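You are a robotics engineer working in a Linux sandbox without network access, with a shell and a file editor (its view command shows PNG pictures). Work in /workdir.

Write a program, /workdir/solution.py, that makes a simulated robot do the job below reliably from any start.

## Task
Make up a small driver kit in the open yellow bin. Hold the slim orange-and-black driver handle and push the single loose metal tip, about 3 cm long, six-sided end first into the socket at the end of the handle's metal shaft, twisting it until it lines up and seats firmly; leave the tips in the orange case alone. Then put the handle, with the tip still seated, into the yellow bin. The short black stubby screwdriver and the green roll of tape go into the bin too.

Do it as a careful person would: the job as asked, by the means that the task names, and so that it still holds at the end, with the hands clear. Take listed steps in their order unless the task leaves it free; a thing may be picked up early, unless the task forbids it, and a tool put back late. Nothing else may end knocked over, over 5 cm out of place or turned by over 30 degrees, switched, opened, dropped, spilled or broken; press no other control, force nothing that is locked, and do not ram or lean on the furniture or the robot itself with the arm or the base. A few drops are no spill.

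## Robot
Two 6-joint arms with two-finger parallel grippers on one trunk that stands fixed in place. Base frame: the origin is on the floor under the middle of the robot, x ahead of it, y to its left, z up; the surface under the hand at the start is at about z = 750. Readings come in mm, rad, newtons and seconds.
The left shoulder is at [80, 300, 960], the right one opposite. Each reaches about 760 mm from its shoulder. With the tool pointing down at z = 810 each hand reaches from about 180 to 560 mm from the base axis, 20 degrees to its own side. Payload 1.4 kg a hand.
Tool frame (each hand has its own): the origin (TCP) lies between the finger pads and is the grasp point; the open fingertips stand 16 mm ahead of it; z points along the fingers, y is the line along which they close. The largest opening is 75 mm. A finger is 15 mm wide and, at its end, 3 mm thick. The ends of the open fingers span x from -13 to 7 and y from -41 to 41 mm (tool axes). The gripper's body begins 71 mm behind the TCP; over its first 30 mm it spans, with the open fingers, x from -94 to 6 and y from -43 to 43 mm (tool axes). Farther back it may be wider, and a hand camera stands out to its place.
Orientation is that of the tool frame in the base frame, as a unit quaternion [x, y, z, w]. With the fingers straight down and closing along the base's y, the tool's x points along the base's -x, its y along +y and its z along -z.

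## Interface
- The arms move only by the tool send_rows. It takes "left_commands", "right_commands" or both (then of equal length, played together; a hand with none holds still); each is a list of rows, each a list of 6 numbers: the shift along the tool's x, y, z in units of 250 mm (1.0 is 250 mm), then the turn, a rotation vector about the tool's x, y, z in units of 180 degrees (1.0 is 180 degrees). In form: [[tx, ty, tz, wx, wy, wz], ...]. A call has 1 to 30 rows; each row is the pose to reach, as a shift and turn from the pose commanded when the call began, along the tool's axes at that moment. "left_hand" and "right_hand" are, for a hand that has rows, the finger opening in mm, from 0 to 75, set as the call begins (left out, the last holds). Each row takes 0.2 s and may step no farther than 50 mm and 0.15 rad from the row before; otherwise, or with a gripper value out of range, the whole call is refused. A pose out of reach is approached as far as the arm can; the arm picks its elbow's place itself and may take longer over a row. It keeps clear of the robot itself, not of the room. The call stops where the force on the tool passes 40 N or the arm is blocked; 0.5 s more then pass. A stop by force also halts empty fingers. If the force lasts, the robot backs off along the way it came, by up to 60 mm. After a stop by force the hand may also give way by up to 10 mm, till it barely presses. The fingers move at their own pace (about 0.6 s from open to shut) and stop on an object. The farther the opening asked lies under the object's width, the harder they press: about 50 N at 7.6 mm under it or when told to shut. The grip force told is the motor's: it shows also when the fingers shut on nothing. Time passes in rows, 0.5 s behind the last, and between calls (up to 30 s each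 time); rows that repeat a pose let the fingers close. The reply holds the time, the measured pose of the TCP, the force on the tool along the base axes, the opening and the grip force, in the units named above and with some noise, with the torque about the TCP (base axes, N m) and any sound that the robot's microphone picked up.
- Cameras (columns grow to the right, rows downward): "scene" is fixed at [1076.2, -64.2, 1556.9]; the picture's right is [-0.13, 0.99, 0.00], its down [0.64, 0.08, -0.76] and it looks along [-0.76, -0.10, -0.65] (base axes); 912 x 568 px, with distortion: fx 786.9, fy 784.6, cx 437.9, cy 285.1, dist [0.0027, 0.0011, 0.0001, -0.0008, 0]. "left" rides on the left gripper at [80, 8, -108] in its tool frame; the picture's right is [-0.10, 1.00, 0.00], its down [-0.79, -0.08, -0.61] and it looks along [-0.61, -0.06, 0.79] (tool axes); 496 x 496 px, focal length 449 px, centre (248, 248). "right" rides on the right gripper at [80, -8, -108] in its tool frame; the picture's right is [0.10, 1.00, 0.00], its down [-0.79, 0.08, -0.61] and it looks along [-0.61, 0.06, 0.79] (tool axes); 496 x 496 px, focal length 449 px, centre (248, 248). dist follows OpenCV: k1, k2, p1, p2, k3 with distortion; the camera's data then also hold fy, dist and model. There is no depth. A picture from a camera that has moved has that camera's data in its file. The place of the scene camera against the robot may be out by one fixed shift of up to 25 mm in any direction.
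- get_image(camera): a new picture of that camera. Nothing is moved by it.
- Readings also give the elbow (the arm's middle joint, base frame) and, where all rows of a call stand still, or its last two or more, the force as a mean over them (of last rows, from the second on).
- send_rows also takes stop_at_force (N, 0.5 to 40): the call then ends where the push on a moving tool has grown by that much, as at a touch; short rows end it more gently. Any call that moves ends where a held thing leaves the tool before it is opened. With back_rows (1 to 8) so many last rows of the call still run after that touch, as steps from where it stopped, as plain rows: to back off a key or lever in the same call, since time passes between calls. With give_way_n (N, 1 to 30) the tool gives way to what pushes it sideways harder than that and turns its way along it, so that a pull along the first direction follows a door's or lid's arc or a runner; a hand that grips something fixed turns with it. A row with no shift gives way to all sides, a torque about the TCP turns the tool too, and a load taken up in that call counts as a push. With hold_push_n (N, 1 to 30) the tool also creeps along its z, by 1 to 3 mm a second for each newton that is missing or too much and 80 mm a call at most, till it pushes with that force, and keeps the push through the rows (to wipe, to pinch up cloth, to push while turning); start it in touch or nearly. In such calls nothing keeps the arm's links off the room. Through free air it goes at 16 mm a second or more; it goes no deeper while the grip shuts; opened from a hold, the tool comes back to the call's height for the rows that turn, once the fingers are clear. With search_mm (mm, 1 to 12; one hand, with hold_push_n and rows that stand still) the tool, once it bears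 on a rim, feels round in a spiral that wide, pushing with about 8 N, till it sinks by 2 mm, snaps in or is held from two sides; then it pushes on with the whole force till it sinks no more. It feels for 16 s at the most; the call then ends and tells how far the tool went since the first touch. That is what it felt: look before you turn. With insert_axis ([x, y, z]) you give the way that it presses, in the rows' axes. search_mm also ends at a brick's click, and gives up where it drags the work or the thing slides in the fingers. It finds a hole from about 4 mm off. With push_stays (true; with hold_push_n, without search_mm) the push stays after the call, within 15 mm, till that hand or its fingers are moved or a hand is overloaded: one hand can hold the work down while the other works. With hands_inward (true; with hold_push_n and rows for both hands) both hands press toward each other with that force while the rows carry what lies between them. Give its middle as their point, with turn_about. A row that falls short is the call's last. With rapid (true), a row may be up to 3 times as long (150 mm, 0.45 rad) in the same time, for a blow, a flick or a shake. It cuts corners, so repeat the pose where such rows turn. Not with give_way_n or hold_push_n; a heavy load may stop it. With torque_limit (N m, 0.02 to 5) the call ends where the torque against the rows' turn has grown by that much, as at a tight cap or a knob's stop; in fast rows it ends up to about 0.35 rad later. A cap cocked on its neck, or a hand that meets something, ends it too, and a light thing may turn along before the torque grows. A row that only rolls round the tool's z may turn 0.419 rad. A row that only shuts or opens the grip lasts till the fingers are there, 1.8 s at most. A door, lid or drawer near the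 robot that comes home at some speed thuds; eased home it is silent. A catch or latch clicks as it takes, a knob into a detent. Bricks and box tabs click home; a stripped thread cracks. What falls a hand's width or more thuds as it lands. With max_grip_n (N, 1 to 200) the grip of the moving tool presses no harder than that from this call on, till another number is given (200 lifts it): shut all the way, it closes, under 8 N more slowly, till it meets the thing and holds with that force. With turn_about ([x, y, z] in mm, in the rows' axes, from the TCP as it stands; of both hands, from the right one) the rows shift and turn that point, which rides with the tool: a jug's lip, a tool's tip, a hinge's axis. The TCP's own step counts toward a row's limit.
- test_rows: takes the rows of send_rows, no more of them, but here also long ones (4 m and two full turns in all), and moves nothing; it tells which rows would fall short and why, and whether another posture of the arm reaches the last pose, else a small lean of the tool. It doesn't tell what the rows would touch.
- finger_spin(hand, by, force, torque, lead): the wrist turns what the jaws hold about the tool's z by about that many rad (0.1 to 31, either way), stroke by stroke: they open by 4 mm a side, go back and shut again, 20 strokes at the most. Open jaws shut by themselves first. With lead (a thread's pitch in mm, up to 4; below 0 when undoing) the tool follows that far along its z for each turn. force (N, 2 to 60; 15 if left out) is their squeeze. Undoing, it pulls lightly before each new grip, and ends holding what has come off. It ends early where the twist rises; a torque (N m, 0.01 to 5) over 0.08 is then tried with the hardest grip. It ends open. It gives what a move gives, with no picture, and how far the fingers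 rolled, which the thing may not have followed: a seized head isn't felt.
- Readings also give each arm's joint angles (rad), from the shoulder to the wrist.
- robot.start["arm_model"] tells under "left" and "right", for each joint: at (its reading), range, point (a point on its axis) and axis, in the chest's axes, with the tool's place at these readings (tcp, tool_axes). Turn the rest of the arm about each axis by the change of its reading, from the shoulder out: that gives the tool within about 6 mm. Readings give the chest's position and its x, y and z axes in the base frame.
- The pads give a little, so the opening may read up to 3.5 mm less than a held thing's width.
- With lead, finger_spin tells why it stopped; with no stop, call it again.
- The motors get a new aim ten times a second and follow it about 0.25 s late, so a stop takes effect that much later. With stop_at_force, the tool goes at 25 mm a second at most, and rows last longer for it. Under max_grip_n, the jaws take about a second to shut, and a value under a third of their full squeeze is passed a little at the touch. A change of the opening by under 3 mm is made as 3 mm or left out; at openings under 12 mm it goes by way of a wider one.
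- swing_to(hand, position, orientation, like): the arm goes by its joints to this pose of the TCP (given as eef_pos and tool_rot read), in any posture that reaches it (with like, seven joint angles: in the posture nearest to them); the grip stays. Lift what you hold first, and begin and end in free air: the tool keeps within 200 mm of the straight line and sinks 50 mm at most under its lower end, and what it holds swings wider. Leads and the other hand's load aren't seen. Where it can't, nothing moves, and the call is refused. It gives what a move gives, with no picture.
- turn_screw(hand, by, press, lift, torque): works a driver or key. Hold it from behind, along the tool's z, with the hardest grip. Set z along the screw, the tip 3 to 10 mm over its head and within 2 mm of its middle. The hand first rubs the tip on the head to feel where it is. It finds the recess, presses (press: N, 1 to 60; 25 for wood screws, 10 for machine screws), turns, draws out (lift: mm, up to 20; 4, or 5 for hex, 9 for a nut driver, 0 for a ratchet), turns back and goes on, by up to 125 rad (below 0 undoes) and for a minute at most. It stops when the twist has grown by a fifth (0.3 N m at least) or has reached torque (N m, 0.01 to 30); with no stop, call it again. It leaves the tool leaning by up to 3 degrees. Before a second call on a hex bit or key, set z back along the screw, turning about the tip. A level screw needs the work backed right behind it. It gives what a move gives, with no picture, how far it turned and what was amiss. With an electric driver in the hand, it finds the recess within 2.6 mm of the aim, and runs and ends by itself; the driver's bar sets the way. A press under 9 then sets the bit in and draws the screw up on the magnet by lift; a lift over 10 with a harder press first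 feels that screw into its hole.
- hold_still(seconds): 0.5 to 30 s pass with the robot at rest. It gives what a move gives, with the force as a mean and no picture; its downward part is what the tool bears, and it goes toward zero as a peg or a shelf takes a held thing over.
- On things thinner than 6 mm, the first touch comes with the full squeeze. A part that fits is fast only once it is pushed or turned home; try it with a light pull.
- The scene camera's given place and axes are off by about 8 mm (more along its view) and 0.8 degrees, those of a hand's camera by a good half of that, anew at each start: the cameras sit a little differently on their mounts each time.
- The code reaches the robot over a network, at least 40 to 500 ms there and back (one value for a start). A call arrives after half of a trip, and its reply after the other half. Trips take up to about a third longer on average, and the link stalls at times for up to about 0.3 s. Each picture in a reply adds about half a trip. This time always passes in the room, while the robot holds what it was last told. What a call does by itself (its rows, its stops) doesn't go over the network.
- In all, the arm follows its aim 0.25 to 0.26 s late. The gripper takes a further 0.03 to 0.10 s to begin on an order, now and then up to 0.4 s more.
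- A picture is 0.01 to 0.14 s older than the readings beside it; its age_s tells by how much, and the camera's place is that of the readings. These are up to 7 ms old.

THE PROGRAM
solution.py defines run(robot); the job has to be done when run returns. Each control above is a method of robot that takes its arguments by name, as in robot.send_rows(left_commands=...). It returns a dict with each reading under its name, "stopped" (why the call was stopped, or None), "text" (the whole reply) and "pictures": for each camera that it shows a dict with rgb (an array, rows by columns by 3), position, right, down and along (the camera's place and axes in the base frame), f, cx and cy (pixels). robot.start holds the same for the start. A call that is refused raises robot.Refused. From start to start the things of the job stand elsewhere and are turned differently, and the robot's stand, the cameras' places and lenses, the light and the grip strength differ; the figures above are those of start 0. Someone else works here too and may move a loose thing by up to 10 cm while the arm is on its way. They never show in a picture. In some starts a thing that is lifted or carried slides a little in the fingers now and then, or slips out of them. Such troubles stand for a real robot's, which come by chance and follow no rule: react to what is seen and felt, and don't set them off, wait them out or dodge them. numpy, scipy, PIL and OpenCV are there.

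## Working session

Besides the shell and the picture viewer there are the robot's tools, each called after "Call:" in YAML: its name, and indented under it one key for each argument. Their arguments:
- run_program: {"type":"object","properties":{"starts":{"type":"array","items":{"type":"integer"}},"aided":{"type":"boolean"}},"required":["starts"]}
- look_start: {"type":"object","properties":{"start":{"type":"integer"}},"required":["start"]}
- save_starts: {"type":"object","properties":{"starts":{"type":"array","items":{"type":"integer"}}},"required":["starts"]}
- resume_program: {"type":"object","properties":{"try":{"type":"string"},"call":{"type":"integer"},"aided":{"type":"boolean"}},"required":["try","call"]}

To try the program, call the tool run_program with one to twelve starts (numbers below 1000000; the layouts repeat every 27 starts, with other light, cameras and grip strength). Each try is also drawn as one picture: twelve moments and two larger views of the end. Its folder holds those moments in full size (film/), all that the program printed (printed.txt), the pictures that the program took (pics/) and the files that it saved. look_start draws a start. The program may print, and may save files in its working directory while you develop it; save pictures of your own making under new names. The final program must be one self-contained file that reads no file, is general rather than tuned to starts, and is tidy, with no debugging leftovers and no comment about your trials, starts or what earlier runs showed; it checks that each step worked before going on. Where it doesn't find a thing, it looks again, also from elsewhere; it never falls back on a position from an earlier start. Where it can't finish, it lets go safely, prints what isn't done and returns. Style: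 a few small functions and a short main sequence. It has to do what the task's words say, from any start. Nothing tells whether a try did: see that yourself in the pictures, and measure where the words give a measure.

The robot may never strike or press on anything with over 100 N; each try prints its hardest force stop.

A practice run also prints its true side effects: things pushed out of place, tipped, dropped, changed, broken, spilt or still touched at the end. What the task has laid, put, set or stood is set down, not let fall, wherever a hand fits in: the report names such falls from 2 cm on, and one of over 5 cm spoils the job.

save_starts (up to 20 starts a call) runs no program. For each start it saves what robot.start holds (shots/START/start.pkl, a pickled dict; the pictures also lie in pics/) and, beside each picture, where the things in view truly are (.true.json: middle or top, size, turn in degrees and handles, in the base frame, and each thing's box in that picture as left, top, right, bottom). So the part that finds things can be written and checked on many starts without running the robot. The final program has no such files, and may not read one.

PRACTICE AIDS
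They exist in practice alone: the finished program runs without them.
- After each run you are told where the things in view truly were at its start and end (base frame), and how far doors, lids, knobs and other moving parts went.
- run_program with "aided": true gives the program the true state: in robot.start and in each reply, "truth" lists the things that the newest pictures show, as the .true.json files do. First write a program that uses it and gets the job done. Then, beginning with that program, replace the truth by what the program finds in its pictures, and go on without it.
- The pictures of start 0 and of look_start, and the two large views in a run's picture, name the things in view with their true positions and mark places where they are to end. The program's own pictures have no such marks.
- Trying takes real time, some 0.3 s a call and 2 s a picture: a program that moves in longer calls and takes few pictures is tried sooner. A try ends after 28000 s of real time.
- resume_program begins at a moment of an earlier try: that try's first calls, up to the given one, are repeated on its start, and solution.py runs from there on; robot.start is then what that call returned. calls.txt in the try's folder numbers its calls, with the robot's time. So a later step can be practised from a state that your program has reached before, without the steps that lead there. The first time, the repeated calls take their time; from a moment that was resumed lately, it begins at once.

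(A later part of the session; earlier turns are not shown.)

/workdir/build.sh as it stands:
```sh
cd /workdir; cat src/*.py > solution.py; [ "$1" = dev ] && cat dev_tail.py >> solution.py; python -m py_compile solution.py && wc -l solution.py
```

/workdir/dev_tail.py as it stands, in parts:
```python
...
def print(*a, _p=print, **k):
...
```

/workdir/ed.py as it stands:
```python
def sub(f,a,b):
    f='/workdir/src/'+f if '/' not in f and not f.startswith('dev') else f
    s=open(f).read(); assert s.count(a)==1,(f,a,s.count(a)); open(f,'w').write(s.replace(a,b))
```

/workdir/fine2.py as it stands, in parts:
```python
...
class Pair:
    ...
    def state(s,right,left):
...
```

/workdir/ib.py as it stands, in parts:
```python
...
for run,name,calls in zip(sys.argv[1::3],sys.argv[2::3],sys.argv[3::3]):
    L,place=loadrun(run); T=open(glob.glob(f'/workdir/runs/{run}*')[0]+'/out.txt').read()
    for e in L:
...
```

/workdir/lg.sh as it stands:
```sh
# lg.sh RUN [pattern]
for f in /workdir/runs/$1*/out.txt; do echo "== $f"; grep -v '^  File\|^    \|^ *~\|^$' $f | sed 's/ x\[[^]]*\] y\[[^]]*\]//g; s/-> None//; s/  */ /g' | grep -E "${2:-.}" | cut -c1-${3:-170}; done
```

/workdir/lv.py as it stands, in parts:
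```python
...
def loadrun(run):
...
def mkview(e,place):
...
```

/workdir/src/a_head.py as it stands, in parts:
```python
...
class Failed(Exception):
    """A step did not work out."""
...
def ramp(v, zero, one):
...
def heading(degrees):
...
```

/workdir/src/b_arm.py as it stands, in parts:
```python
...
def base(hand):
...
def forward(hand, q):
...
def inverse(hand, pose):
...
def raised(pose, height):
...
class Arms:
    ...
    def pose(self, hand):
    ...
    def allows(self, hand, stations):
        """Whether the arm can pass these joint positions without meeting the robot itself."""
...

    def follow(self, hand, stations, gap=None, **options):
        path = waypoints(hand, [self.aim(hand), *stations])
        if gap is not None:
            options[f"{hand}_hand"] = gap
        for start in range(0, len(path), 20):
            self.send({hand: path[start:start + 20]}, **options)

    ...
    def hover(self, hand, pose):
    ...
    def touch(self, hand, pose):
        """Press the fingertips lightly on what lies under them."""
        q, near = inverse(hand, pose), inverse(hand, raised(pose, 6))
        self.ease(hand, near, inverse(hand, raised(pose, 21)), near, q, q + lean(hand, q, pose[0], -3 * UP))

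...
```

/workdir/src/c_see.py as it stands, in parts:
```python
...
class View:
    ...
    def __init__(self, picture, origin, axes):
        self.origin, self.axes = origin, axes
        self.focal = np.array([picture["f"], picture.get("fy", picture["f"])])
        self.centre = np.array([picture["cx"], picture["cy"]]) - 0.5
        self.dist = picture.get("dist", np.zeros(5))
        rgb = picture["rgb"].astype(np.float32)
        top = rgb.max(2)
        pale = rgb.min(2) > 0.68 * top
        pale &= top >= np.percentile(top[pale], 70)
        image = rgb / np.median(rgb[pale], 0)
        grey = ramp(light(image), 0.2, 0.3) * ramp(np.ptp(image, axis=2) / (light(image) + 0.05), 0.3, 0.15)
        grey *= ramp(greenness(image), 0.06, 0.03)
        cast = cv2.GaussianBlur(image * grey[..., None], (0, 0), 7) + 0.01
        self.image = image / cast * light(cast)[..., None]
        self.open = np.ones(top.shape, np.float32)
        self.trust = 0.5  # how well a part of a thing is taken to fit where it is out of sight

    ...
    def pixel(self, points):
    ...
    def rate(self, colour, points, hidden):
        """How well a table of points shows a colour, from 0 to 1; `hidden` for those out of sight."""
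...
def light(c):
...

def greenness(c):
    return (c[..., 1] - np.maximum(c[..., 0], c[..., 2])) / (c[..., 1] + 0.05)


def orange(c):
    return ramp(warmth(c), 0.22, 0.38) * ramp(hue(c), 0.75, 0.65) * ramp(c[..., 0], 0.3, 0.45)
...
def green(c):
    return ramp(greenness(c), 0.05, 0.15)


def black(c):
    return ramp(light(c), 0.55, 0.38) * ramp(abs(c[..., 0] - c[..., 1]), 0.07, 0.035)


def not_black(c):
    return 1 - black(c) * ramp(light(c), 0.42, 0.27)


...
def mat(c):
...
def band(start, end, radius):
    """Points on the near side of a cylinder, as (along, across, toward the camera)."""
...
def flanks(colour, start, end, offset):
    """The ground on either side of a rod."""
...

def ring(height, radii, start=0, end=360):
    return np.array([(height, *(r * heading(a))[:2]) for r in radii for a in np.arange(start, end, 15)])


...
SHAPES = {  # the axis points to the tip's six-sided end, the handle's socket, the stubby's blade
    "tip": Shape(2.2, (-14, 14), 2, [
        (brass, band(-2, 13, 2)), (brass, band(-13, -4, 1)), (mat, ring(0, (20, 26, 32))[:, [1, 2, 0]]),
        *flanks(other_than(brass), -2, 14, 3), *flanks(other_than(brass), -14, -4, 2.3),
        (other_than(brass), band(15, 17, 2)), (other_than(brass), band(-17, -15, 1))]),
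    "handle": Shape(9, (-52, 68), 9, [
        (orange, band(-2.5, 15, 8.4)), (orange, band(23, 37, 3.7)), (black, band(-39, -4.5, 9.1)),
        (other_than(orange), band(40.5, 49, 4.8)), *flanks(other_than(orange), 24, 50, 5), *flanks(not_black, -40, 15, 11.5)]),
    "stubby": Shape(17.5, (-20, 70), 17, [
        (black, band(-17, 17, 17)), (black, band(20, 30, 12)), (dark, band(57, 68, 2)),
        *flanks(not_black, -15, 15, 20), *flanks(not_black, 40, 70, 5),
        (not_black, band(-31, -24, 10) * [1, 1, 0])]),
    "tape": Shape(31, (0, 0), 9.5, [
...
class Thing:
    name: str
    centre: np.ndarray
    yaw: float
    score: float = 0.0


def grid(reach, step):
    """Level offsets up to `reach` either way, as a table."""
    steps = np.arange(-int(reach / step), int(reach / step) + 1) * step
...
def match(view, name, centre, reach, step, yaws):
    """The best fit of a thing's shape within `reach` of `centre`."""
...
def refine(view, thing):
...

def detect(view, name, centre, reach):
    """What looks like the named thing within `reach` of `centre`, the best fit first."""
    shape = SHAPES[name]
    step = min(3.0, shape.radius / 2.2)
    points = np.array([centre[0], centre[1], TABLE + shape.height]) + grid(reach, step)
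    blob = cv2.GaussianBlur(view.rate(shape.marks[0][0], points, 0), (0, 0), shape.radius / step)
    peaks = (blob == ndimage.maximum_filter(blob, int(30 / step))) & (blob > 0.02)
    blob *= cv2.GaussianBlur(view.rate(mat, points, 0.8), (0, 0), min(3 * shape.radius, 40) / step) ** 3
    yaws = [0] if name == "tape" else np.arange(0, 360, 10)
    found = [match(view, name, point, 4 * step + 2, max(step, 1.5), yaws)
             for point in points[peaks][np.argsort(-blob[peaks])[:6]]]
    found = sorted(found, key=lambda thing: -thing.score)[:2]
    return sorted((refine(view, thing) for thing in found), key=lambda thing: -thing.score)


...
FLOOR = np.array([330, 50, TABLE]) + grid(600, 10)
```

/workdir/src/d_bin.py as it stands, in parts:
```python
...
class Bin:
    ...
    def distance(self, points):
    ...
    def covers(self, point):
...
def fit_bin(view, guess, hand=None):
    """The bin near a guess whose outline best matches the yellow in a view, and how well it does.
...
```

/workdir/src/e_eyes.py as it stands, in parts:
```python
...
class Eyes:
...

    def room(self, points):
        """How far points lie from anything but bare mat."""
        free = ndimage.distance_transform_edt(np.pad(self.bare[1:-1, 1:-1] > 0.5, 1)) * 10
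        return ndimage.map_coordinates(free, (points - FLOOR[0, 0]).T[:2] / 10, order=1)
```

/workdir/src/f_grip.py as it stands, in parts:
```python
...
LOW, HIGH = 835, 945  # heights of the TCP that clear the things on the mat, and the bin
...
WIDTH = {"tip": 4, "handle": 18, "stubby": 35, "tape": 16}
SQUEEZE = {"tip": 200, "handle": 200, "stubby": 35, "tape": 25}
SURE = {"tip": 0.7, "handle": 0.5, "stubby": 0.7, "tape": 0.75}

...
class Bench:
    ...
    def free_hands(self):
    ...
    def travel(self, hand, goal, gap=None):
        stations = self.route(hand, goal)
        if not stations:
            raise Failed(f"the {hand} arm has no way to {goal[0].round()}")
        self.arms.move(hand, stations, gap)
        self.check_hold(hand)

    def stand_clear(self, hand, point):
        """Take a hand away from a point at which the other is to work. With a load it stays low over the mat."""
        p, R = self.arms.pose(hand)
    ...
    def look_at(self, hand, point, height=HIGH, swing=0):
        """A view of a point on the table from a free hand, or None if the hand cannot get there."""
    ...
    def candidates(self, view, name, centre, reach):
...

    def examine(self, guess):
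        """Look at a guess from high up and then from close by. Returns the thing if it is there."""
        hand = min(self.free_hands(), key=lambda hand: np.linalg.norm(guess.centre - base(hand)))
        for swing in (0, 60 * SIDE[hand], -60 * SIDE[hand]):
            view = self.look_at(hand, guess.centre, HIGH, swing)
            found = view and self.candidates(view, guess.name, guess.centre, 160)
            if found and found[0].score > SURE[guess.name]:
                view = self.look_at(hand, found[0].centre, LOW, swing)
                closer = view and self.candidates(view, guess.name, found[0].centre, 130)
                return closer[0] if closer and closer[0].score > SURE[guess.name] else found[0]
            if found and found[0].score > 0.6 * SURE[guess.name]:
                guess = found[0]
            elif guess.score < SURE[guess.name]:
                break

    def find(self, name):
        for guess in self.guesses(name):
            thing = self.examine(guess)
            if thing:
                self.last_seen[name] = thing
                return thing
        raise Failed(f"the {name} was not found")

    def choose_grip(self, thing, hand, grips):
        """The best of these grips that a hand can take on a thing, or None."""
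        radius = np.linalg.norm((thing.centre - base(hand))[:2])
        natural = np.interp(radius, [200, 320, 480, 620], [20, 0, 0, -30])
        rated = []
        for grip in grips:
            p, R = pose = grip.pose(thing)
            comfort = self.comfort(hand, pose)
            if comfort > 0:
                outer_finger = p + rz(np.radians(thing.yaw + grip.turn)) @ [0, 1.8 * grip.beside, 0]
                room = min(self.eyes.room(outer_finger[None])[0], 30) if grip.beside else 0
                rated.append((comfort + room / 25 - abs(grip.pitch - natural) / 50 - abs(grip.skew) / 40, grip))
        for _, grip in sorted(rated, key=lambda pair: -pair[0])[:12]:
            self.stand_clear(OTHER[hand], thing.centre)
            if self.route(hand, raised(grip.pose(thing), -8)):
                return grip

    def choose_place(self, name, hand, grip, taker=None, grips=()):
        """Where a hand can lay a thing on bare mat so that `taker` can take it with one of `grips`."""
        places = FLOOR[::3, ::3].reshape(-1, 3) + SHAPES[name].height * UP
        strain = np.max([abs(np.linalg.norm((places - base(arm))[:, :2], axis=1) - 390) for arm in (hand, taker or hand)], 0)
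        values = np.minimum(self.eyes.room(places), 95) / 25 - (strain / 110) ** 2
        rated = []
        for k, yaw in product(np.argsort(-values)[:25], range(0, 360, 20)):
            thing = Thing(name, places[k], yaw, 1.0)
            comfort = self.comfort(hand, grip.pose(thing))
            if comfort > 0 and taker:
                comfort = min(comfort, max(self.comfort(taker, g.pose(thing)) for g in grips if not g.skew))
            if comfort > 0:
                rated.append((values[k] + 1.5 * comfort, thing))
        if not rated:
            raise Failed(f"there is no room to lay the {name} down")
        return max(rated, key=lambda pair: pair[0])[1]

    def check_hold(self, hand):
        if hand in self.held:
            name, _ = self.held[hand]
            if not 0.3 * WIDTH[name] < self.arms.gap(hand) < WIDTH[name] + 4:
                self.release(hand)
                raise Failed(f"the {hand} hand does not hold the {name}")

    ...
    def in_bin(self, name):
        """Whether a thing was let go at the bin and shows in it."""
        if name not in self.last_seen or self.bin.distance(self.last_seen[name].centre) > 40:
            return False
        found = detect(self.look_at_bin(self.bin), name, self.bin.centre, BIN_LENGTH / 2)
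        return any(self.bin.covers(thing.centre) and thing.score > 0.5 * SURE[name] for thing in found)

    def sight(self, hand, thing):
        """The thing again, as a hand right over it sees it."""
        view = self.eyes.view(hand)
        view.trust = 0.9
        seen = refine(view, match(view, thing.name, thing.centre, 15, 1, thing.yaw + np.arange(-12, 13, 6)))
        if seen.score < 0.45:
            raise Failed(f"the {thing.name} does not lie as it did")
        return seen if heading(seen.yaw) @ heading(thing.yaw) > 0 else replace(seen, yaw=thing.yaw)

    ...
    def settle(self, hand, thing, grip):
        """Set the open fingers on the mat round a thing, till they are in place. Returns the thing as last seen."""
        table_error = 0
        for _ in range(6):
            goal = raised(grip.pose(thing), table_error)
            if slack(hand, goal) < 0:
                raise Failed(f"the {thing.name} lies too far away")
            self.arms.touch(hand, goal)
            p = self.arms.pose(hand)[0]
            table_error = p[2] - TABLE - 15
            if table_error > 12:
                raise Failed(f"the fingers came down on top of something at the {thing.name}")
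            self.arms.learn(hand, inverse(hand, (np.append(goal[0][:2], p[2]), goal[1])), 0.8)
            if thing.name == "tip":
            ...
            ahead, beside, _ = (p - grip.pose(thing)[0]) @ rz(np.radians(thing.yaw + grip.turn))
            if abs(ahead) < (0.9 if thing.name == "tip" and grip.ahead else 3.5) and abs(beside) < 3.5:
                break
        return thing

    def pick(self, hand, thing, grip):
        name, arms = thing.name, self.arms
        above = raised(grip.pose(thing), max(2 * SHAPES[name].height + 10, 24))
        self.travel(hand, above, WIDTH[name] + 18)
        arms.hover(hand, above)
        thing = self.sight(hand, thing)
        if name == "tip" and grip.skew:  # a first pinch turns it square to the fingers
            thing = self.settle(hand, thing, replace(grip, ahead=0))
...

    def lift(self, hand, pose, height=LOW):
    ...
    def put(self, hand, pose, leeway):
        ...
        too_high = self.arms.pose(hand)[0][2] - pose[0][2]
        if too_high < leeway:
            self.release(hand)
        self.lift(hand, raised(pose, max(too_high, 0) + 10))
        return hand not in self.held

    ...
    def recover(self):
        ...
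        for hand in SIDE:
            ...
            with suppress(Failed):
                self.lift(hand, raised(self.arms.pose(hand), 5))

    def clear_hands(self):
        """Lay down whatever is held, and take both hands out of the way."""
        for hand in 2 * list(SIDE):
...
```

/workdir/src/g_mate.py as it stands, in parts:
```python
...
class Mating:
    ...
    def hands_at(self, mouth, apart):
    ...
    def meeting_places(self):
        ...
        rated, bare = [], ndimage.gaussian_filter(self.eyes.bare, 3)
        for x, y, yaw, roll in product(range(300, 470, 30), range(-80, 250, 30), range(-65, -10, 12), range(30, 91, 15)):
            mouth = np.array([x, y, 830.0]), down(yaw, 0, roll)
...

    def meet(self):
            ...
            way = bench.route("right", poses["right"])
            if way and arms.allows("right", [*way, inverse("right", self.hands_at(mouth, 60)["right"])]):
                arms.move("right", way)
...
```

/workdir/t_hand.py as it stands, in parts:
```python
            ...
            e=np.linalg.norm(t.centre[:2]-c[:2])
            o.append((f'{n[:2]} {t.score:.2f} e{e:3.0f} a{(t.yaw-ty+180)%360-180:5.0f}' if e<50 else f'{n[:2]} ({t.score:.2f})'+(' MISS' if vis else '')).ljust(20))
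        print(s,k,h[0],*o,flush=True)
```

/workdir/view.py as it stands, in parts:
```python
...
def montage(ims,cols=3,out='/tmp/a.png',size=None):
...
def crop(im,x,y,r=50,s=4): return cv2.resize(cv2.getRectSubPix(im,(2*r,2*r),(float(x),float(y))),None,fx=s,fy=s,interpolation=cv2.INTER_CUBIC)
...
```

```bash
cd /workdir; cat > solution.py <<'EOF'
import numpy as np
from scipy.spatial.transform import Rotation
def run(robot):
    show = lambda r: print(r['t'], r['right_eef_pos'], r['right_joint angles'], r['right_finger_gap'], r['right_contact_force'], r.get('stopped'), [v for k, v in r.items() if 'reach' in k or 'command' in k])
    for k in range(3): show(robot.send_rows(right_commands=[[0, 0, -.1, 0, 0, 0]] * 2))
    for k in range(3): show(robot.send_rows(right_commands=[[0, 0, .1, 0, 0, 0]] * 2))
    r = robot.send_rows(right_commands=[[0] * 6] * 5, right_hand=22); show(r); print([k for k in r if k not in robot.start], r['text'][:200], '...', r['text'][-420:])
    for k in range(3): show(robot.send_rows(right_commands=[[0, 0, -.1, 0, 0, 0]] * 2))
EOF
```

```text
(no output)
```

Call:
resume_program:
  try: "033_start29"
  call: 51

```text
start 29: the program ran to its end; ended at 71 s after 10 calls; force stops 0; side effects: bit handle is still touched; picture: runs/037_start29/film.png
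truly, at the start (base frame, mm): bit handle middle [470.0, 200.0, 759.0], turned -90.0 degrees; parts bin middle [507.0, -228.0, 816.0], turned 91.0 degrees; insulating tape middle [472.0, 119.0, 759.0], turned -102.0 degrees; stubby screwdriver middle [446.0, 276.0, 766.0], turned -81.0 degrees; tweezers leg middle [602.0, 353.0, 754.0], turned to -0.0 degrees (shut 0.0, open 6.0); tweezers middle [608.0, 356.0, 754.0], turned 90.0 degrees; steel parts dish middle [680.0, 400.0, 759.0], turned 86.0 degrees; T10 star bit middle [430.0, -15.0, 752.0], turned -90.0 degrees
truly, at the end (base frame, mm): bit handle middle [527.0, 320.0, 838.0], turned -85.0 degrees; parts bin middle [507.0, -228.0, 816.0], turned 91.0 degrees; insulating tape middle [472.0, 119.0, 759.0], turned -102.0 degrees; stubby screwdriver middle [446.0, 276.0, 766.0], turned -81.0 degrees; T10 star bit middle [426.0, -19.0, 752.0], turned -71.0 degrees; tweezers leg middle [602.0, 353.0, 754.0], turned to -0.0 degrees (shut 0.0, open 6.0); tweezers middle [608.0, 356.0, 754.0], turned 90.0 degrees; steel parts dish middle [680.0, 400.0, 759.0], turned 86.0 degrees; laptop speaker middle [833.0, 324.0, 756.0], turned 105.0 degrees; laptop bottom shell middle [781.0, 83.0, 775.0], turned 90.0 degrees; bit case lid middle [865.0, 347.0, 753.0], turned to 180.0 degrees (shut 0.0, open 180.0); laptop display middle [796.0, 69.0, 758.0], turned 90.0 degrees; soldering iron cord middle [781.0, -177.0, 778.0]; radio card middle [897.0, 338.0, 754.0], turned 98.0 degrees
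truly, parts that move: tweezers leg turns from 0 (shut) to 6 (open) degrees: -0 at the start, -0 to -0 on the way, -0 at the end; bit case lid turns from 0 (shut) to 180 (open) degrees: 180 at the start, 180 to 180 on the way, 180 at the end
61.0 [420.7, -15.7, 770.3] [0.572, 0.93, 0.0, 1.321, 0.944, 1.564, 1.81] 3.1 [-0.9, 0.2, -0.7] None []
62.0 [420.7, -16.0, 788.8] [0.572, 0.908, 0.0, 1.283, 1.016, 1.564, 1.81] 3.1 [0.3, 0.2, -1.3] None []
63.0 [422.5, -14.4, 815.0] [0.572, 0.874, 0.0, 1.236, 1.093, 1.564, 1.81] 3.1 [-0.2, -0.4, -2.1] None []
63.9 [426.8, -11.8, 805.5] [0.572, 0.876, 0.0, 1.271, 1.023, 1.564, 1.81] 3.1 [-0.7, 0.2, 0.7] None []
64.9 [425.2, -13.1, 779.3] [0.571, 0.915, 0.0, 1.311, 0.949, 1.564, 1.81] 3.1 [-1.3, -1.1, 1.5] None []
65.9 [425.8, -11.4, 768.3] [0.572, 0.934, 0.0, 1.323, 0.911, 1.562, 1.806] 3.1 [-1.0, -1.7, 7.1] None []
68.1 [419.8, -13.5, 770.1] [0.572, 0.93, 0.0, 1.321, 0.941, 1.553, 1.803] 22.0 [0.4, 0.3, 1.5] None []
[] t: 68.1
left_eef_pos: [512.5, 318.2, 841.0]
left_tool_rot: [-0.024, 0.983, 0.009, 0.181]
left_contact_force: [-4.2, -0.5, -0.9]
left_mean force: [-3.12, -0.43, -0.13]
left_moment: [0.02, -0.02, 0.05]
 ... ght_contact_force: [0.4, 0.3, 1.5]
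right_mean force: [1.06, 0.19, 1.49]
right_moment: [0.02, 0.05, 0.02]
right_finger_gap: 22.0
right_finger_force: 0.1
right_joint angles: [0.572, 0.93, 0.0, 1.321, 0.941, 1.553, 1.803]
right_elbow: [255.1, -174.1, 1118.0]
right joints allow a turn about the tool's z of: [0.175, -4.014]
chest position: [-0.0, -0.0, 960.1]
chest axes: [[1.0, 0.0, 0.0], [0.0, 1.0, 0.0], [0.0, 0.0, 1.0]]
69.1 [422.8, -15.4, 772.5] [0.572, 0.932, 0.0, 1.306, 0.956, 1.571, 1.803] 22.0 [1.3, 0.6, 0.3] None []
70.1 [420.2, -16.8, 788.2] [0.572, 0.911, 0.0, 1.279, 1.021, 1.571, 1.803] 22.0 [0.0, -0.8, -2.7] None []
71.1 [423.3, -15.3, 815.5] [0.572, 0.876, 0.0, 1.229, 1.098, 1.571, 1.803] 22.0 [-0.4, 0.4, -2.1] None []
```

```bash
cd /workdir; python dt.py 033_start29 stubby '(403,)' 431 300 033_start29 stubby '(431,435,439)' 400 0; cp /tmp/a.png /tmp/b.png; sh lg.sh 033_start31 'in_bin|!!|put |pick ' 110 | tail -22 | head -18
```

```text
403 1 stubby [437.  306.2 767. ] 273 0.58 .85 1 .64 1 1 .88 .88 .80
431 2 stubby [425.6   5.8 767. ] 205 0.68 .75 .99 .85 1 1 .89 .82 1
435 2 stubby [295.  -14.4 767. ] 279 0.78 .72 .86 .98 1 1 1 .97 1
439 1 stubby [392.8  -7.4 767. ] 209 0.37 .59 .87 .91 1 .58 1 .82 .57
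[219] pick right handle[326.3 14.3] 121 s0.78 G(0,0,-24.0,0,0)
[231] put right [ 411.9 -459.3 768. ] 15
[239] in_bin handle -> False 
[252] in_bin handle -> False 
 [354] !! find Failed('the handle was not found')
[364] in_bin stubby -> False 
[374] pick left stubby[399. 148.] 229 s0.93 G(0,0,0.0,0,0)
 [392] put left [330. -10. 765.] 25
[410] pick right stubby[332.8 11.5] 142 s0.81 G(0,0,0.0,0,0)
 [414] !! sight Failed('the stubby does not lie as it did')
[416] in_bin stubby -> False 
[437] pick right stubby[ 375.6 -107.8] 119 s0.75 G(0,0,0.0,0,0)
[448] put right [ 415.9 -414.8 768. ] 15
[457] in_bin stubby -> True 
[457] in_bin tape -> False 
[467] pick right tape[476.8 -35.2] 0 s1.00 G(120,-20,4.0,24,0)
[479] put right [ 473.7 -429. 768. ] 15
[487] in_bin tape -> False 
```

View /tmp/b.png

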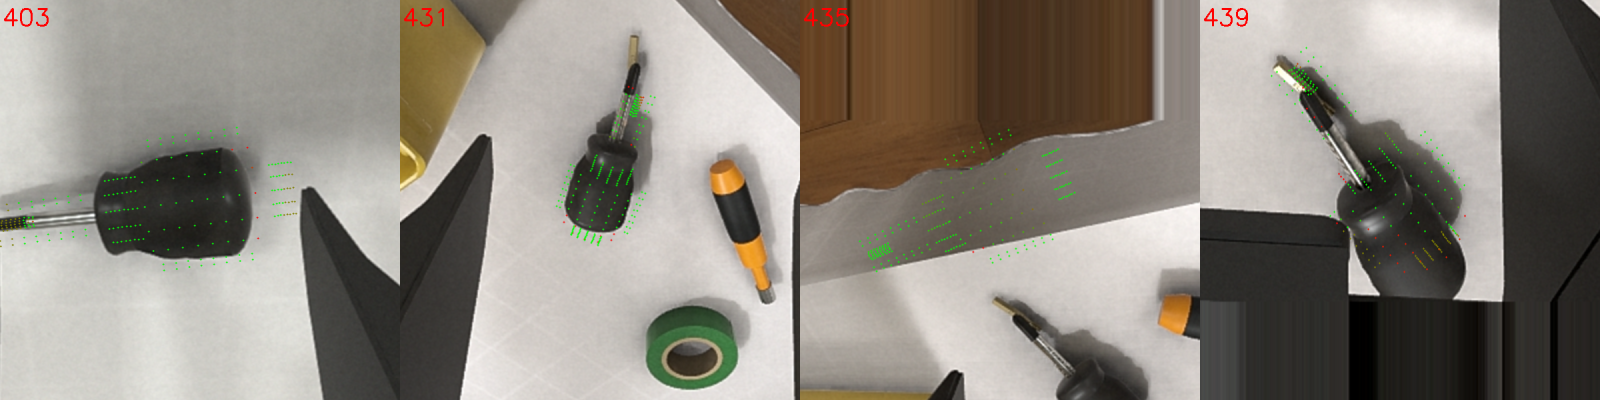

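```bash
cd /workdir; cat > /tmp/e.py <<'EOF'
from ed import sub
sub('c_see.py', '''def not_black(c):
    return 1 - black(c) * ramp(light(c), 0.42, 0.27)
''', '''def brighter_outside(c):
    """For points in pairs, inside and outside of a dark body."""
    return np.repeat(ramp(light(c[:, 1::2]) / (light(c[:, ::2]) + 0.02), 1.05, 1.5), 2, axis=1)
''')
sub('c_see.py', "ramp(light(c), 0.55, 0.38) * ramp(abs", "ramp(light(c), 0.6, 0.42) * ramp(abs")
sub('c_see.py', '''def ring(height''', '''def outlines(start, end, radius):
    """The two edges of a dark rod."""
    return [(brighter_outside, np.array([(s, side * (radius + k), 0) for s in np.linspace(start, end, 6)
                                         for k in (-2, 2, -4, 4)])) for side in (-1, 1)]


def ring(height''')
sub('c_see.py', "*flanks(not_black, -40, 15, 11.5)]),", "*outlines(-37, -6, 9.1)]),")
sub('c_see.py', '''        *flanks(not_black, -15, 15, 20), *flanks(not_black, 40, 70, 5),
        (not_black, band(-31, -24, 10) * [1, 1, 0])]),''', '''        *outlines(-14, 10, 17.3),
        (brighter_outside, np.array([(s, t, 0) for t in (-11, -8, 8, 11) for s in (30, 42, 26, 48)])),
        (brighter_outside, np.array([(s, t, 0) for t in (-8, -3, 3, 8) for s in (-17, -30, -14, -38)]))]),''')
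sub('c_see.py', "def detect(view, name, centre, reach):", "def detect(view, name, centre, reach, ground=mat):")
sub('c_see.py', "view.rate(mat, points, 0.8), (0, 0), min(", "view.rate(ground, points, 0.8), (0, 0), min(")
sub('c_see.py', "match(view, name, point, 4 * step + 2, max(step, 1.5), yaws)", "match(view, name, point, 6 * step + 2, max(step, 1.5), yaws)")
sub('c_see.py', '''    score: float = 0.0
''', '''    score: float = 0.0

    def spine(self):
        return self.centre + np.linspace(*SHAPES[self.name].ends, 8)[:, None] * heading(self.yaw)
''')
sub('f_grip.py', "self.bin.centre, BIN_LENGTH / 2)", "self.bin.centre, BIN_LENGTH / 2, yellow)")
sub('e_eyes.py', '''    def room(self, points):
        """How far points lie from anything but bare mat."""
        free = ndimage.distance_transform_edt(np.pad(self.bare[1:-1, 1:-1] > 0.5, 1)) * 10
        return ndimage.map_coordinates(free, (points - FLOOR[0, 0]).T[:2] / 10, order=1)
''', '''    def wipe(self, thing):
        apart = np.linalg.norm((FLOOR[:, :, None] - thing.spine())[..., :2], axis=-1).min(-1)
        self.bare[apart < SHAPES[thing.name].radius + 15] = 1

    def room(self, points):
        """How far points lie from anything but bare mat."""
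        free = ndimage.distance_transform_edt(np.pad(self.bare[1:-1, 1:-1] > 0.5, 1)) * 10
        return ndimage.map_coordinates(free, (np.array(points) - FLOOR[0, 0]).T[:2] / 10, order=1).T
''')
s = open('src/f_grip.py').read()
a, b = s.index('    def choose_place(self'), s.index('    def check_hold(self')
s = s[:a] + '''    def choose_place(self, name, hand, grip, taker=None, grips=()):
        """Where a hand can lay a thing on bare mat so that `taker` can take it with one of `grips`."""
        places = FLOOR[::3, ::3].reshape(-1, 3) + SHAPES[name].height * UP
        for arm in (hand, taker or hand):
            places = places[abs(np.linalg.norm((places - base(arm))[:, :2], axis=1) - 410) < 150]
        things = [Thing(name, place, yaw) for place in places for yaw in range(0, 360, 20)]
        rooms = self.eyes.room([thing.spine() for thing in things]).min(1) - SHAPES[name].radius
        best, top = None, 0
        for k in np.argsort(-rooms):
            space = min(rooms[k], 60) / 30
            if rooms[k] < 20 or space + 1 <= top:
                break
            comfort = self.comfort(hand, grip.pose(things[k]))
            if taker and comfort > max(top - space, 0):
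                comfort = min(comfort, max(self.comfort(taker, g.pose(things[k])) for g in grips if not g.skew))
            if comfort > max(top - space, 0.15):
                best, top = things[k], space + comfort
        if not best:
            raise Failed(f"there is no room to lay the {name} down")
        return best

''' + s[b:]
open('src/f_grip.py', 'w').write(s)
sub('f_grip.py', "self.eyes.room(outer_finger[None])[0]", "self.eyes.room([outer_finger])[0]")
sub('f_grip.py', "thing.centre, 15, 1, thing.yaw + np.arange(-12, 13, 6)))", "thing.centre, 30, 1.5, thing.yaw + np.arange(-12, 13, 6)))")
sub('f_grip.py', '''            if abs(ahead) < (0.9 if thing.name == "tip" and grip.ahead else 3.5) and abs(beside) < 3.5:
''', '''            exact = thing.name == "tip" and grip.ahead
            if abs(ahead) < (0.9 if exact else 3.5) and abs(beside) < 3.5 and abs(p[2] - goal[0][2]) < 1.5:
''')
sub('f_grip.py', '''        above = raised(grip.pose(thing), max(2 * SHAPES[name].height + 10, 24))
        self.travel(hand, above, WIDTH[name] + 18)
        arms.hover(hand, above)
        thing = self.sight(hand, thing)
''', '''        height = max(2 * SHAPES[name].height + 10, 24)
        self.travel(hand, raised(grip.pose(thing), height), WIDTH[name] + 18)
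        for _ in range(3):
            arms.hover(hand, raised(grip.pose(thing), height))
            before, thing = thing, self.sight(hand, thing)
            if np.linalg.norm(thing.centre - before.centre) < 7 and abs(thing.yaw - before.yaw) < 8:
                break
''')
sub('f_grip.py', "return seen if heading(seen.yaw) @ heading(thing.yaw) > 0 else replace(seen, yaw=thing.yaw)",
    '''turn = (seen.yaw - thing.yaw + 90) % 180 - 90
        return replace(seen, yaw=thing.yaw + turn * (thing.name != "tape"))''')
sub('f_grip.py', '''        self.check_hold(hand)
        self.lift(hand, raised(arms.pose(hand), 10))
''', '''        self.check_hold(hand)
        self.eyes.wipe(thing)
        self.lift(hand, raised(arms.pose(hand), 10))
''')
sub('f_grip.py', '''        if too_high < leeway:
''', '''        if too_high < leeway:
            self.arms.follow(hand, [inverse(hand, raised(pose, too_high))])
''')
sub('f_grip.py', '''                self.lift(hand, raised(self.arms.pose(hand), 5))

''', '''                self.lift(hand, raised(self.arms.pose(hand), 5))
                self.arms.align(hand)

''')
sub('b_arm.py', "pose[0], -3 * UP))", "pose[0], -2 * UP))")
sub('b_arm.py', '''    def follow(self''', '''    def align(self, hand):
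        """Command the present pose outright, after a call that ended at an unknown one."""
        p, R = forward(hand, self.command[hand])
        with suppress(self.robot.Refused):
            self.state = self.robot.swing_to(hand=hand, position=p.tolist(), like=self.state[f"{hand}_joint angles"],
                                             orientation=Rotation.from_matrix(R).as_quat().tolist())

    def follow(self''')
sub('g_mate.py', "product(range(300, 470, 30)", "product(range(350, 480, 30)")
sub('g_mate.py', '''            if way and arms.allows("right", [*way, inverse("right", self.hands_at(mouth, 60)["right"])]):''',
'''            spare = inverse("right", (poses["right"][0] - [35, 0, 0], poses["right"][1]))
            if way and arms.allows("right", [*way, spare]):''')
EOF
PYTHONPATH=. python /tmp/e.py; cat > reg.py <<'EOF'
# reg.py name RUN... : rerun candidates / sight calls of the logs
from dbg import *
name=sys.argv[1]; ims=[]
for run in sys.argv[2:]:
 for d in sorted(glob.glob(f'/workdir/runs/{run}*')):
  run=d.split('/')[-1]; L,place=loadrun(run); T=open(d+'/out.txt').read(); E={e[0]:e for e in L if e[1]!='geo'}; out=[]; last=None
  for line in T.split('\n'):
    m=re.search(rf'pick +\w+ {name}\[ *([-\d.]+) +([-\d.]+) *\] (\d+)',line)
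    if m: last=Thing(name,np.array([float(m[1]),float(m[2]),750+SHAPES[name].height]),float(m[3]))
    elif ' pick ' in line: last=None
    m=re.search(rf'\[(\d+)\] candidates +{name} \[ *([-\d.]+) +([-\d.]+) .*?\] (\d+) ->',line); s=re.search(r'\[(\d+)\] (!! )?sight ',line); b=re.search(rf'\[(\d+)\] in_bin +{name}',line)
    if m and int(m[1]) in E and m[4]!='520': n=int(m[1]); v=mkview(E[n],place); ts=detect(v,name,np.array([float(m[2]),float(m[3]),750]),int(m[4])); tag='c'
    elif s and last and int(s[1]) in E: n=int(s[1]); v=mkview(E[n],place); v.trust=.9; ts=[refine(v,match(v,name,last.centre,30,1.5,last.yaw+np.arange(-12,13,6)))]; tag='s'
    elif b and int(b[1]) in E and re.search(rf'\[{b[1]}\] fit_bin',T):
        n=int(b[1]); v=mkview(E[n],place); q=re.findall(rf'\[{n}\] fit_bin.*-> \(bin\[ *([-\d.]+) +([-\d.]+)',T)[-1]; ts=detect(v,name,np.array([float(q[0]),float(q[1]),753]),117,yellow); tag='B'
    else: continue
    if not ts: out.append(f'{n}{tag}-'); continue
    t=ts[0]; im=np.ascontiguousarray(E[n][2]['rgb'][...,::-1]); u=v.pixel(t.spine()[[0,-1]]); c=v.pixel(t.centre[None])[0]
    cv2.line(im,tuple(u[0].astype(int)),tuple(u[1].astype(int)),(0,0,255),1); cv2.circle(im,tuple(c.astype(int)),3,(0,255,0),-1)
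    r=int(449*(75 if name!='tip' else 30)/np.linalg.norm(t.centre-v.origin)); im=cv2.resize(crop(im,*c,r,1),(130,130),interpolation=cv2.INTER_AREA)
    cv2.putText(im,f'{run[-2:]}:{n}{tag}',(1,11),0,.4,(255,0,0),1); cv2.putText(im,' '.join(f'{t.score:.2f}'[1:] if t.score<.995 else '1' for t in ts),(1,126),0,.5,(255,0,255),2); ims.append(im)
  if out: print(run,*out)
montage(ims[:72],12,size=130)
EOF
python reg.py stubby 032 033
```

```text
(no output)
```

View /tmp/a.png

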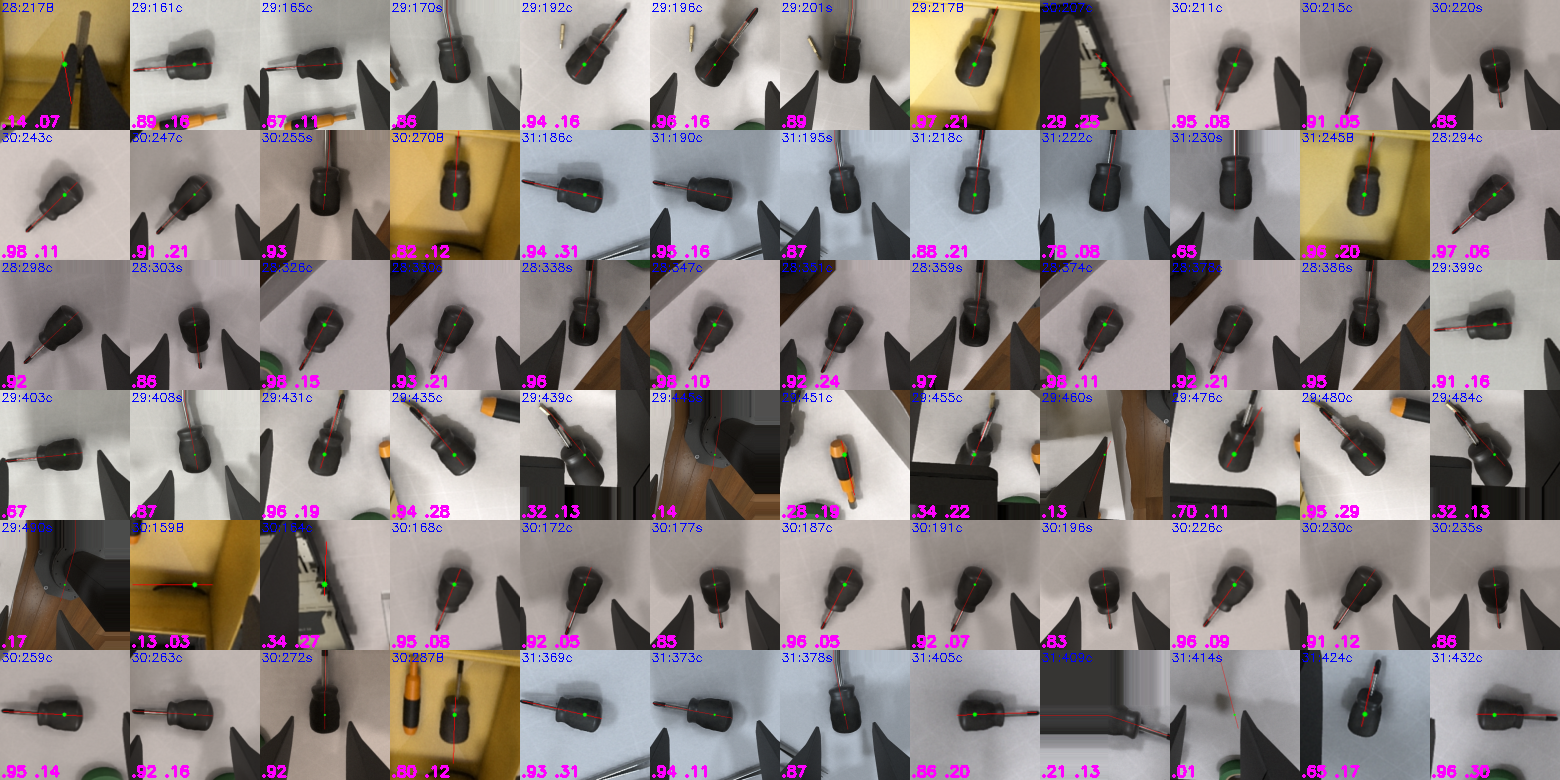

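```bash
cd /workdir; sed -i 's/^montage(ims\[:72\],12,size=130)/import os; k=int(os.environ.get("K",72)); ims=ims[::max(1,-(-len(ims)\/\/k))] if not os.environ.get("W") else [i for _,i in sorted(zip(SC,ims),key=lambda p:p[0])][:k]; montage(ims,12,size=130)/; s/^name=sys.argv\[1\]; ims=\[\]/name=sys.argv[1]; ims=[]; SC=[]/; s/; ims.append(im)$/; ims.append(im); SC.append(t.score)/' reg.py; W=1 K=36 python reg.py handle 032 033; cp /tmp/a.png /tmp/b.png; W=1 K=24 python reg.py tape 032 033 | cut -c1-100; python -c "
import cv2,numpy as np; cv2.imwrite('/tmp/a.png',np.vstack([cv2.imread('/tmp/b.png'),cv2.imread('/tmp/a.png')]))"
```

```text
032_start28 292B-
032_start29 300c- 306c- 311c-
032_start30 302B-
033_start29 563c- 567c- 572c- 664c- 668c- 673c-
033_start30 287B-
033_start31 457B-
```

View /tmp/a.png

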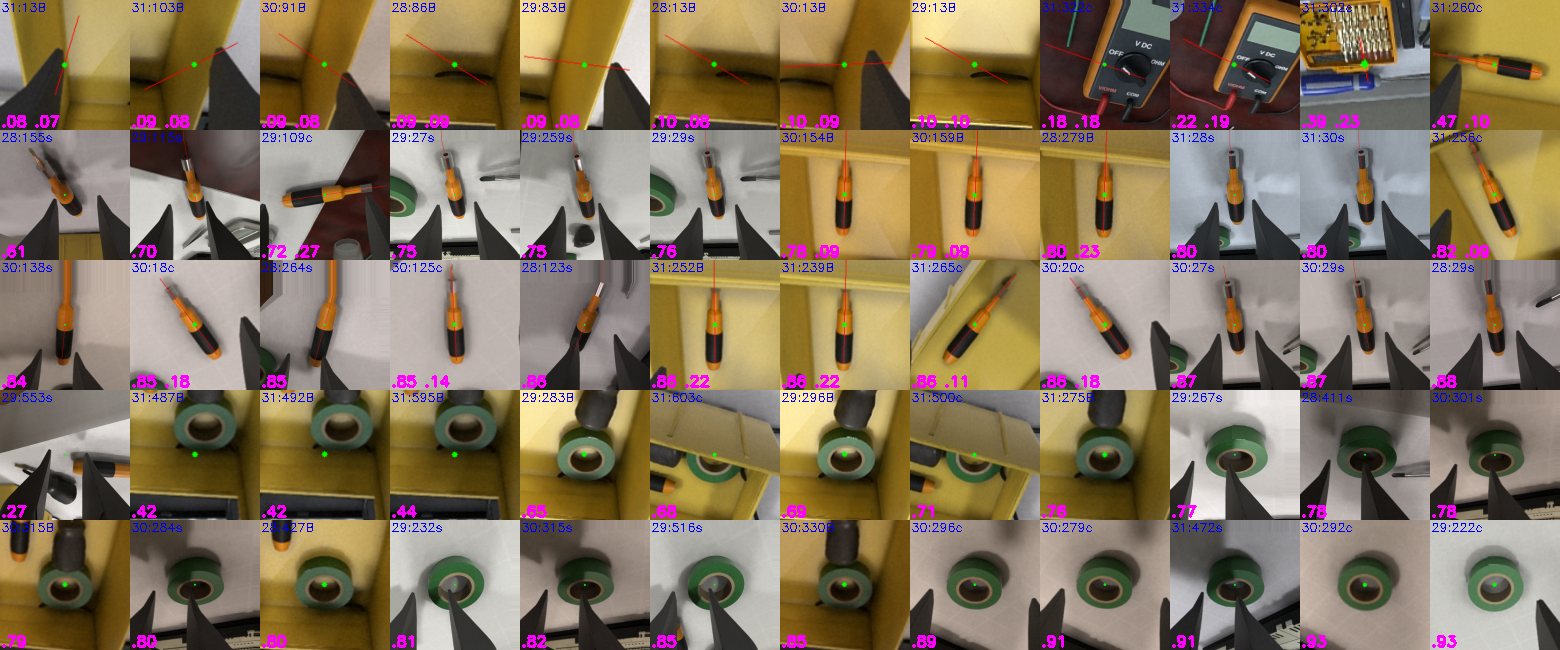

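```bash
cd /workdir; python - <<'EOF'
from lv import *
np.set_printoptions(precision=2)
for run,n in (('033_start31',487),('032_start29',283),('033_start30',315)):
    L,place=loadrun(run); e=[e for e in L if e[0]==n][0]; v=mkview(e,place); rgb=e[2]['rgb'].astype(np.float32); top=rgb.max(2); pale=rgb.min(2)>.68*top; pale&=top>=np.percentile(top[pale],70); im=rgb/np.median(rgb[pale],0)
    g=cv2.GaussianBlur(greenness(im)[100:300,150:350],(0,0),1.5); m=g>.03
    print(np.median(rgb[pale],0), m.sum(), np.percentile(g[m],(25,50,75)), np.percentile(greenness(v.image)[100:300,150:350][m],(25,50,75)), np.median(im[100:300,150:350][m],0))
EOF
```

```text
[197. 196. 200.] 2113 [0.11 0.17 0.19] [0.09 0.11 0.14] [0.34 0.44 0.34]
[238. 233. 229.] 2387 [0.13 0.17 0.19] [0.08 0.1  0.14] [0.39 0.51 0.41]
[178. 162. 149.] 1905 [0.11 0.17 0.19] [0.09 0.12 0.15] [0.38 0.48 0.37]
```

```bash
cd /workdir; cat > /tmp/e.py <<'EOF'
from ed import sub
sub('c_see.py', '''        grey *= ramp(greenness(image), 0.06, 0.03)
        cast = cv2.GaussianBlur(image * grey[..., None], (0, 0), 7) + 0.01
        self.image = image / cast * light(cast)[..., None]
''', '''        cast = cv2.GaussianBlur(image * grey[..., None], (0, 0), 7) + 0.02
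        self.image = image * (cast[..., :1] / cast[..., 2:]) ** np.float32([-0.5, 0, 0.5])
''')
sub('c_see.py', '''def greenness(c):
    return (c[..., 1] - np.maximum(c[..., 0], c[..., 2])) / (c[..., 1] + 0.05)


''', '')
sub('c_see.py', "ramp(greenness(c), 0.05, 0.15)", "ramp((c[..., 1] - np.maximum(c[..., 0], c[..., 2])) / (c[..., 1] + 0.05), 0.06, 0.15)")
sub('f_grip.py', '"handle": 0.5, "stubby": 0.7, "tape": 0.75}', '"handle": 0.6, "stubby": 0.55, "tape": 0.7}')
sub('f_grip.py', "self.bin.covers(thing.centre) and thing.score > 0.5 * SURE[name]", "self.bin.distance(thing.centre) < 15 and thing.score > 0.7 * SURE[name]")
s = open('src/f_grip.py').read()
a, b = s.index('    def examine(self'), s.index('    def find(self')
s = s[:a] + '''    def examine(self, guess):
        """Look at a guess from high up and then from close by. Returns the thing if it is there."""
        hand = min(self.free_hands(), key=lambda hand: np.linalg.norm(guess.centre - base(hand)))
        thing, sure = None, SURE[guess.name]
        for swing in (0, 60 * SIDE[hand], -60 * SIDE[hand]):
            view = self.look_at(hand, guess.centre, HIGH, swing)
            found = view and self.candidates(view, guess.name, guess.centre, 160)
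            if found and found[0].score > sure:
                thing = guess = found[0]
                view = self.look_at(hand, thing.centre, LOW, swing)
                closer = self.candidates(view, thing.name, thing.centre, 130) if view else [thing]
                if closer and closer[0].score > sure:
                    return closer[0]
            elif found and found[0].score > 0.6 * sure:
                guess = found[0]
            elif guess.score < sure:
                break
        return thing

''' + s[b:]
open('src/f_grip.py', 'w').write(s)
EOF
PYTHONPATH=. python /tmp/e.py; sh build.sh dev; W=1 K=12 python reg.py tape 032 033 >/dev/null; cp /tmp/a.png /tmp/b.png; W=1 K=24 python reg.py tip 032 033; python -c "
import cv2,numpy as np; cv2.imwrite('/tmp/c.png',np.vstack([cv2.imread('/tmp/b.png'),cv2.imread('/tmp/a.png')]))"; python t_scene.py 'range(0,27)' | cut -c1-150 | tail -28
```

```text
1409 solution.py
0 ti 0.74 0.48 e  31 a    1  ha 0.90 0.31 e  33 a   -1  st 0.98 0.15 e  31 a    2  ta 1.00 0.00 e  31 a    0  4.6
1 ti 0.76 0.44 e  21 a    1  ha 0.88 0.30 e  15 a    1  st 0.96 0.34 e  16 a    5  ta 0.92 0.00 e  20 a    0  4.2
2 ti 0.74 0.39 e  25 a   -1  ha 0.88 0.23 e  23 a    1  st 0.99 0.18 e  28 a    1  ta 0.97 0.00 e  24 a    0  3.8
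3 ti 0.48 0.42 e  34 a  176  ha 0.76 0.14 e  35 a    1  st 0.98 0.26 e  33 a   -6  ta 0.94 0.34 e  33 a    0  4.1
4 ti 0.69 0.40 e  12 a    0  ha 0.90 0.27 e  12 a    0  st 0.97 0.25 e  18 a    4  ta 1.00 0.00 e  14 a    0  5.5
5 ti 0.79 0.50 e  14 a    2  ha 0.85 0.36 e  15 a    1  st 0.81 0.25 e  17 a   -4  ta 0.94 0.00 e  15 a    0  4.9
6 ti 0.65 0.28 e  23 a -180  ha 0.89 0.31 e  31 a    0  st 0.23 0.23 e 369 a   57* ta 0.97 0.32 e  26 a    0  4.9
7 ti 0.82 0.47 e  19 a    2  ha 0.84 0.33 e  13 a    0  st 0.63 0.14 e  18 a  157  ta 0.97 0.00 e  17 a    0  5.0
8 ti 0.60 0.36 e  20 a  179  ha 0.85 0.20 e  16 a   -2  st 0.96 0.23 e  12 a   -3  ta 0.99 0.39 e  16 a    0  5.8
9 ti 0.60 0.51 e 369 a -170* ha 0.86 0.19 e  22 a    1  st 0.97 0.65 e  27 a    3  ta 0.96 0.00 e  24 a    0  4.6
10 ti 0.52 0.35 e  20 a -180  ha 0.81 0.22 e  24 a    1  st 0.59 0.23 e 776 a  102* ta 0.98 0.24 e  22 a    0  4.4
11 ti 0.49 0.43 e 282 a    2* ha 0.87 0.22 e  40 a    0  st 0.96 0.27 e  37 a    3  ta 0.98 0.39 e  38 a    0  4.2
12 ti 0.73 0.38 e  10 a    2  ha 0.80 0.37 e  12 a   -2  st 0.33 0.33 e 773 a  -96* ta 0.98 0.00 e  11 a    0  3.9
13 ti 0.49 0.33 e   2 a  178  ha 0.87 0.13 e   4 a    0  st 0.94 0.45 e   2 a   -4  ta 0.95 0.25 e   7 a    0  3.8
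14 ti 0.76 0.64 e  31 a    0  ha 0.91 0.33 e  33 a   -1  st 0.99 0.25 e  27 a    5  ta 0.98 0.00 e  34 a    0  4.2
15 ti 0.75 0.42 e  20 a    1  ha 0.77 0.35 e  22 a    0  st 0.94 0.29 e  18 a    7  ta 0.86 0.00 e  21 a    0  4.7
16 ti 0.71 0.30 e  24 a   -1  ha 0.89 0.21 e  25 a    0  st 0.97 0.26 e  23 a   -5  ta 0.99 0.00 e  25 a    0  4.2
17 ti 0.77 0.33 e  29 a    1  ha 0.93 0.24 e  31 a    0  st 0.96 0.34 e  32 a    3  ta 1.00 0.00 e  28 a    0  4.5
18 ti 0.69 0.42 e  21 a    0  ha 0.82 0.33 e  17 a    1  st 0.77 0.30 e  34 a -170  ta 1.00 0.00 e  20 a    0  4.4
19 ti 0.60 0.59 e  26 a  179  ha 0.77 0.19 e  29 a    0  st 0.19 0.19 e 489 a   71* ta 0.96 0.37 e  27 a    0  3.9
20 ti 0.51 0.47 e  18 a -179  ha 0.71 0.27 e  17 a   -1  st 0.92 0.25 e   9 a    0  ta 0.96 0.00 e  16 a    0  4.3
21 ti 0.67 0.39 e  38 a    0  ha 0.91 0.35 e  32 a    0  st 0.97 0.36 e  26 a   -4  ta 0.97 0.00 e  34 a    0  4.2
22 ti 0.68 0.58 e 397 a    0* ha 0.79 0.15 e  21 a    0  st 0.98 0.40 e  24 a    0  ta 0.99 0.50 e  24 a    0  4.8
23 ti 0.68 0.48 e  16 a -180  ha 0.34 0.16 e  10 a    2  st 0.95 0.57 e  16 a    5  ta 0.96 0.00 e  16 a    0  5.4
24 ti 0.79 0.38 e  19 a    2  ha 0.91 0.30 e  17 a    1  st 0.97 0.17 e  20 a   -5  ta 0.99 0.00 e  17 a    0  5.1
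25 ti 0.58 0.57 e 364 a   -2* ha 0.78 0.14 e  39 a    1  st 0.83 0.18 e  39 a -171  ta 0.94 0.33 e  38 a    0  5.4
26 ti 0.52 0.42 e  42 a    0  ha 0.81 0.17 e  47 a    1  st 0.77 0.24 e  54 a   -4* ta 0.97 0.00 e  46 a    0  5.5
```

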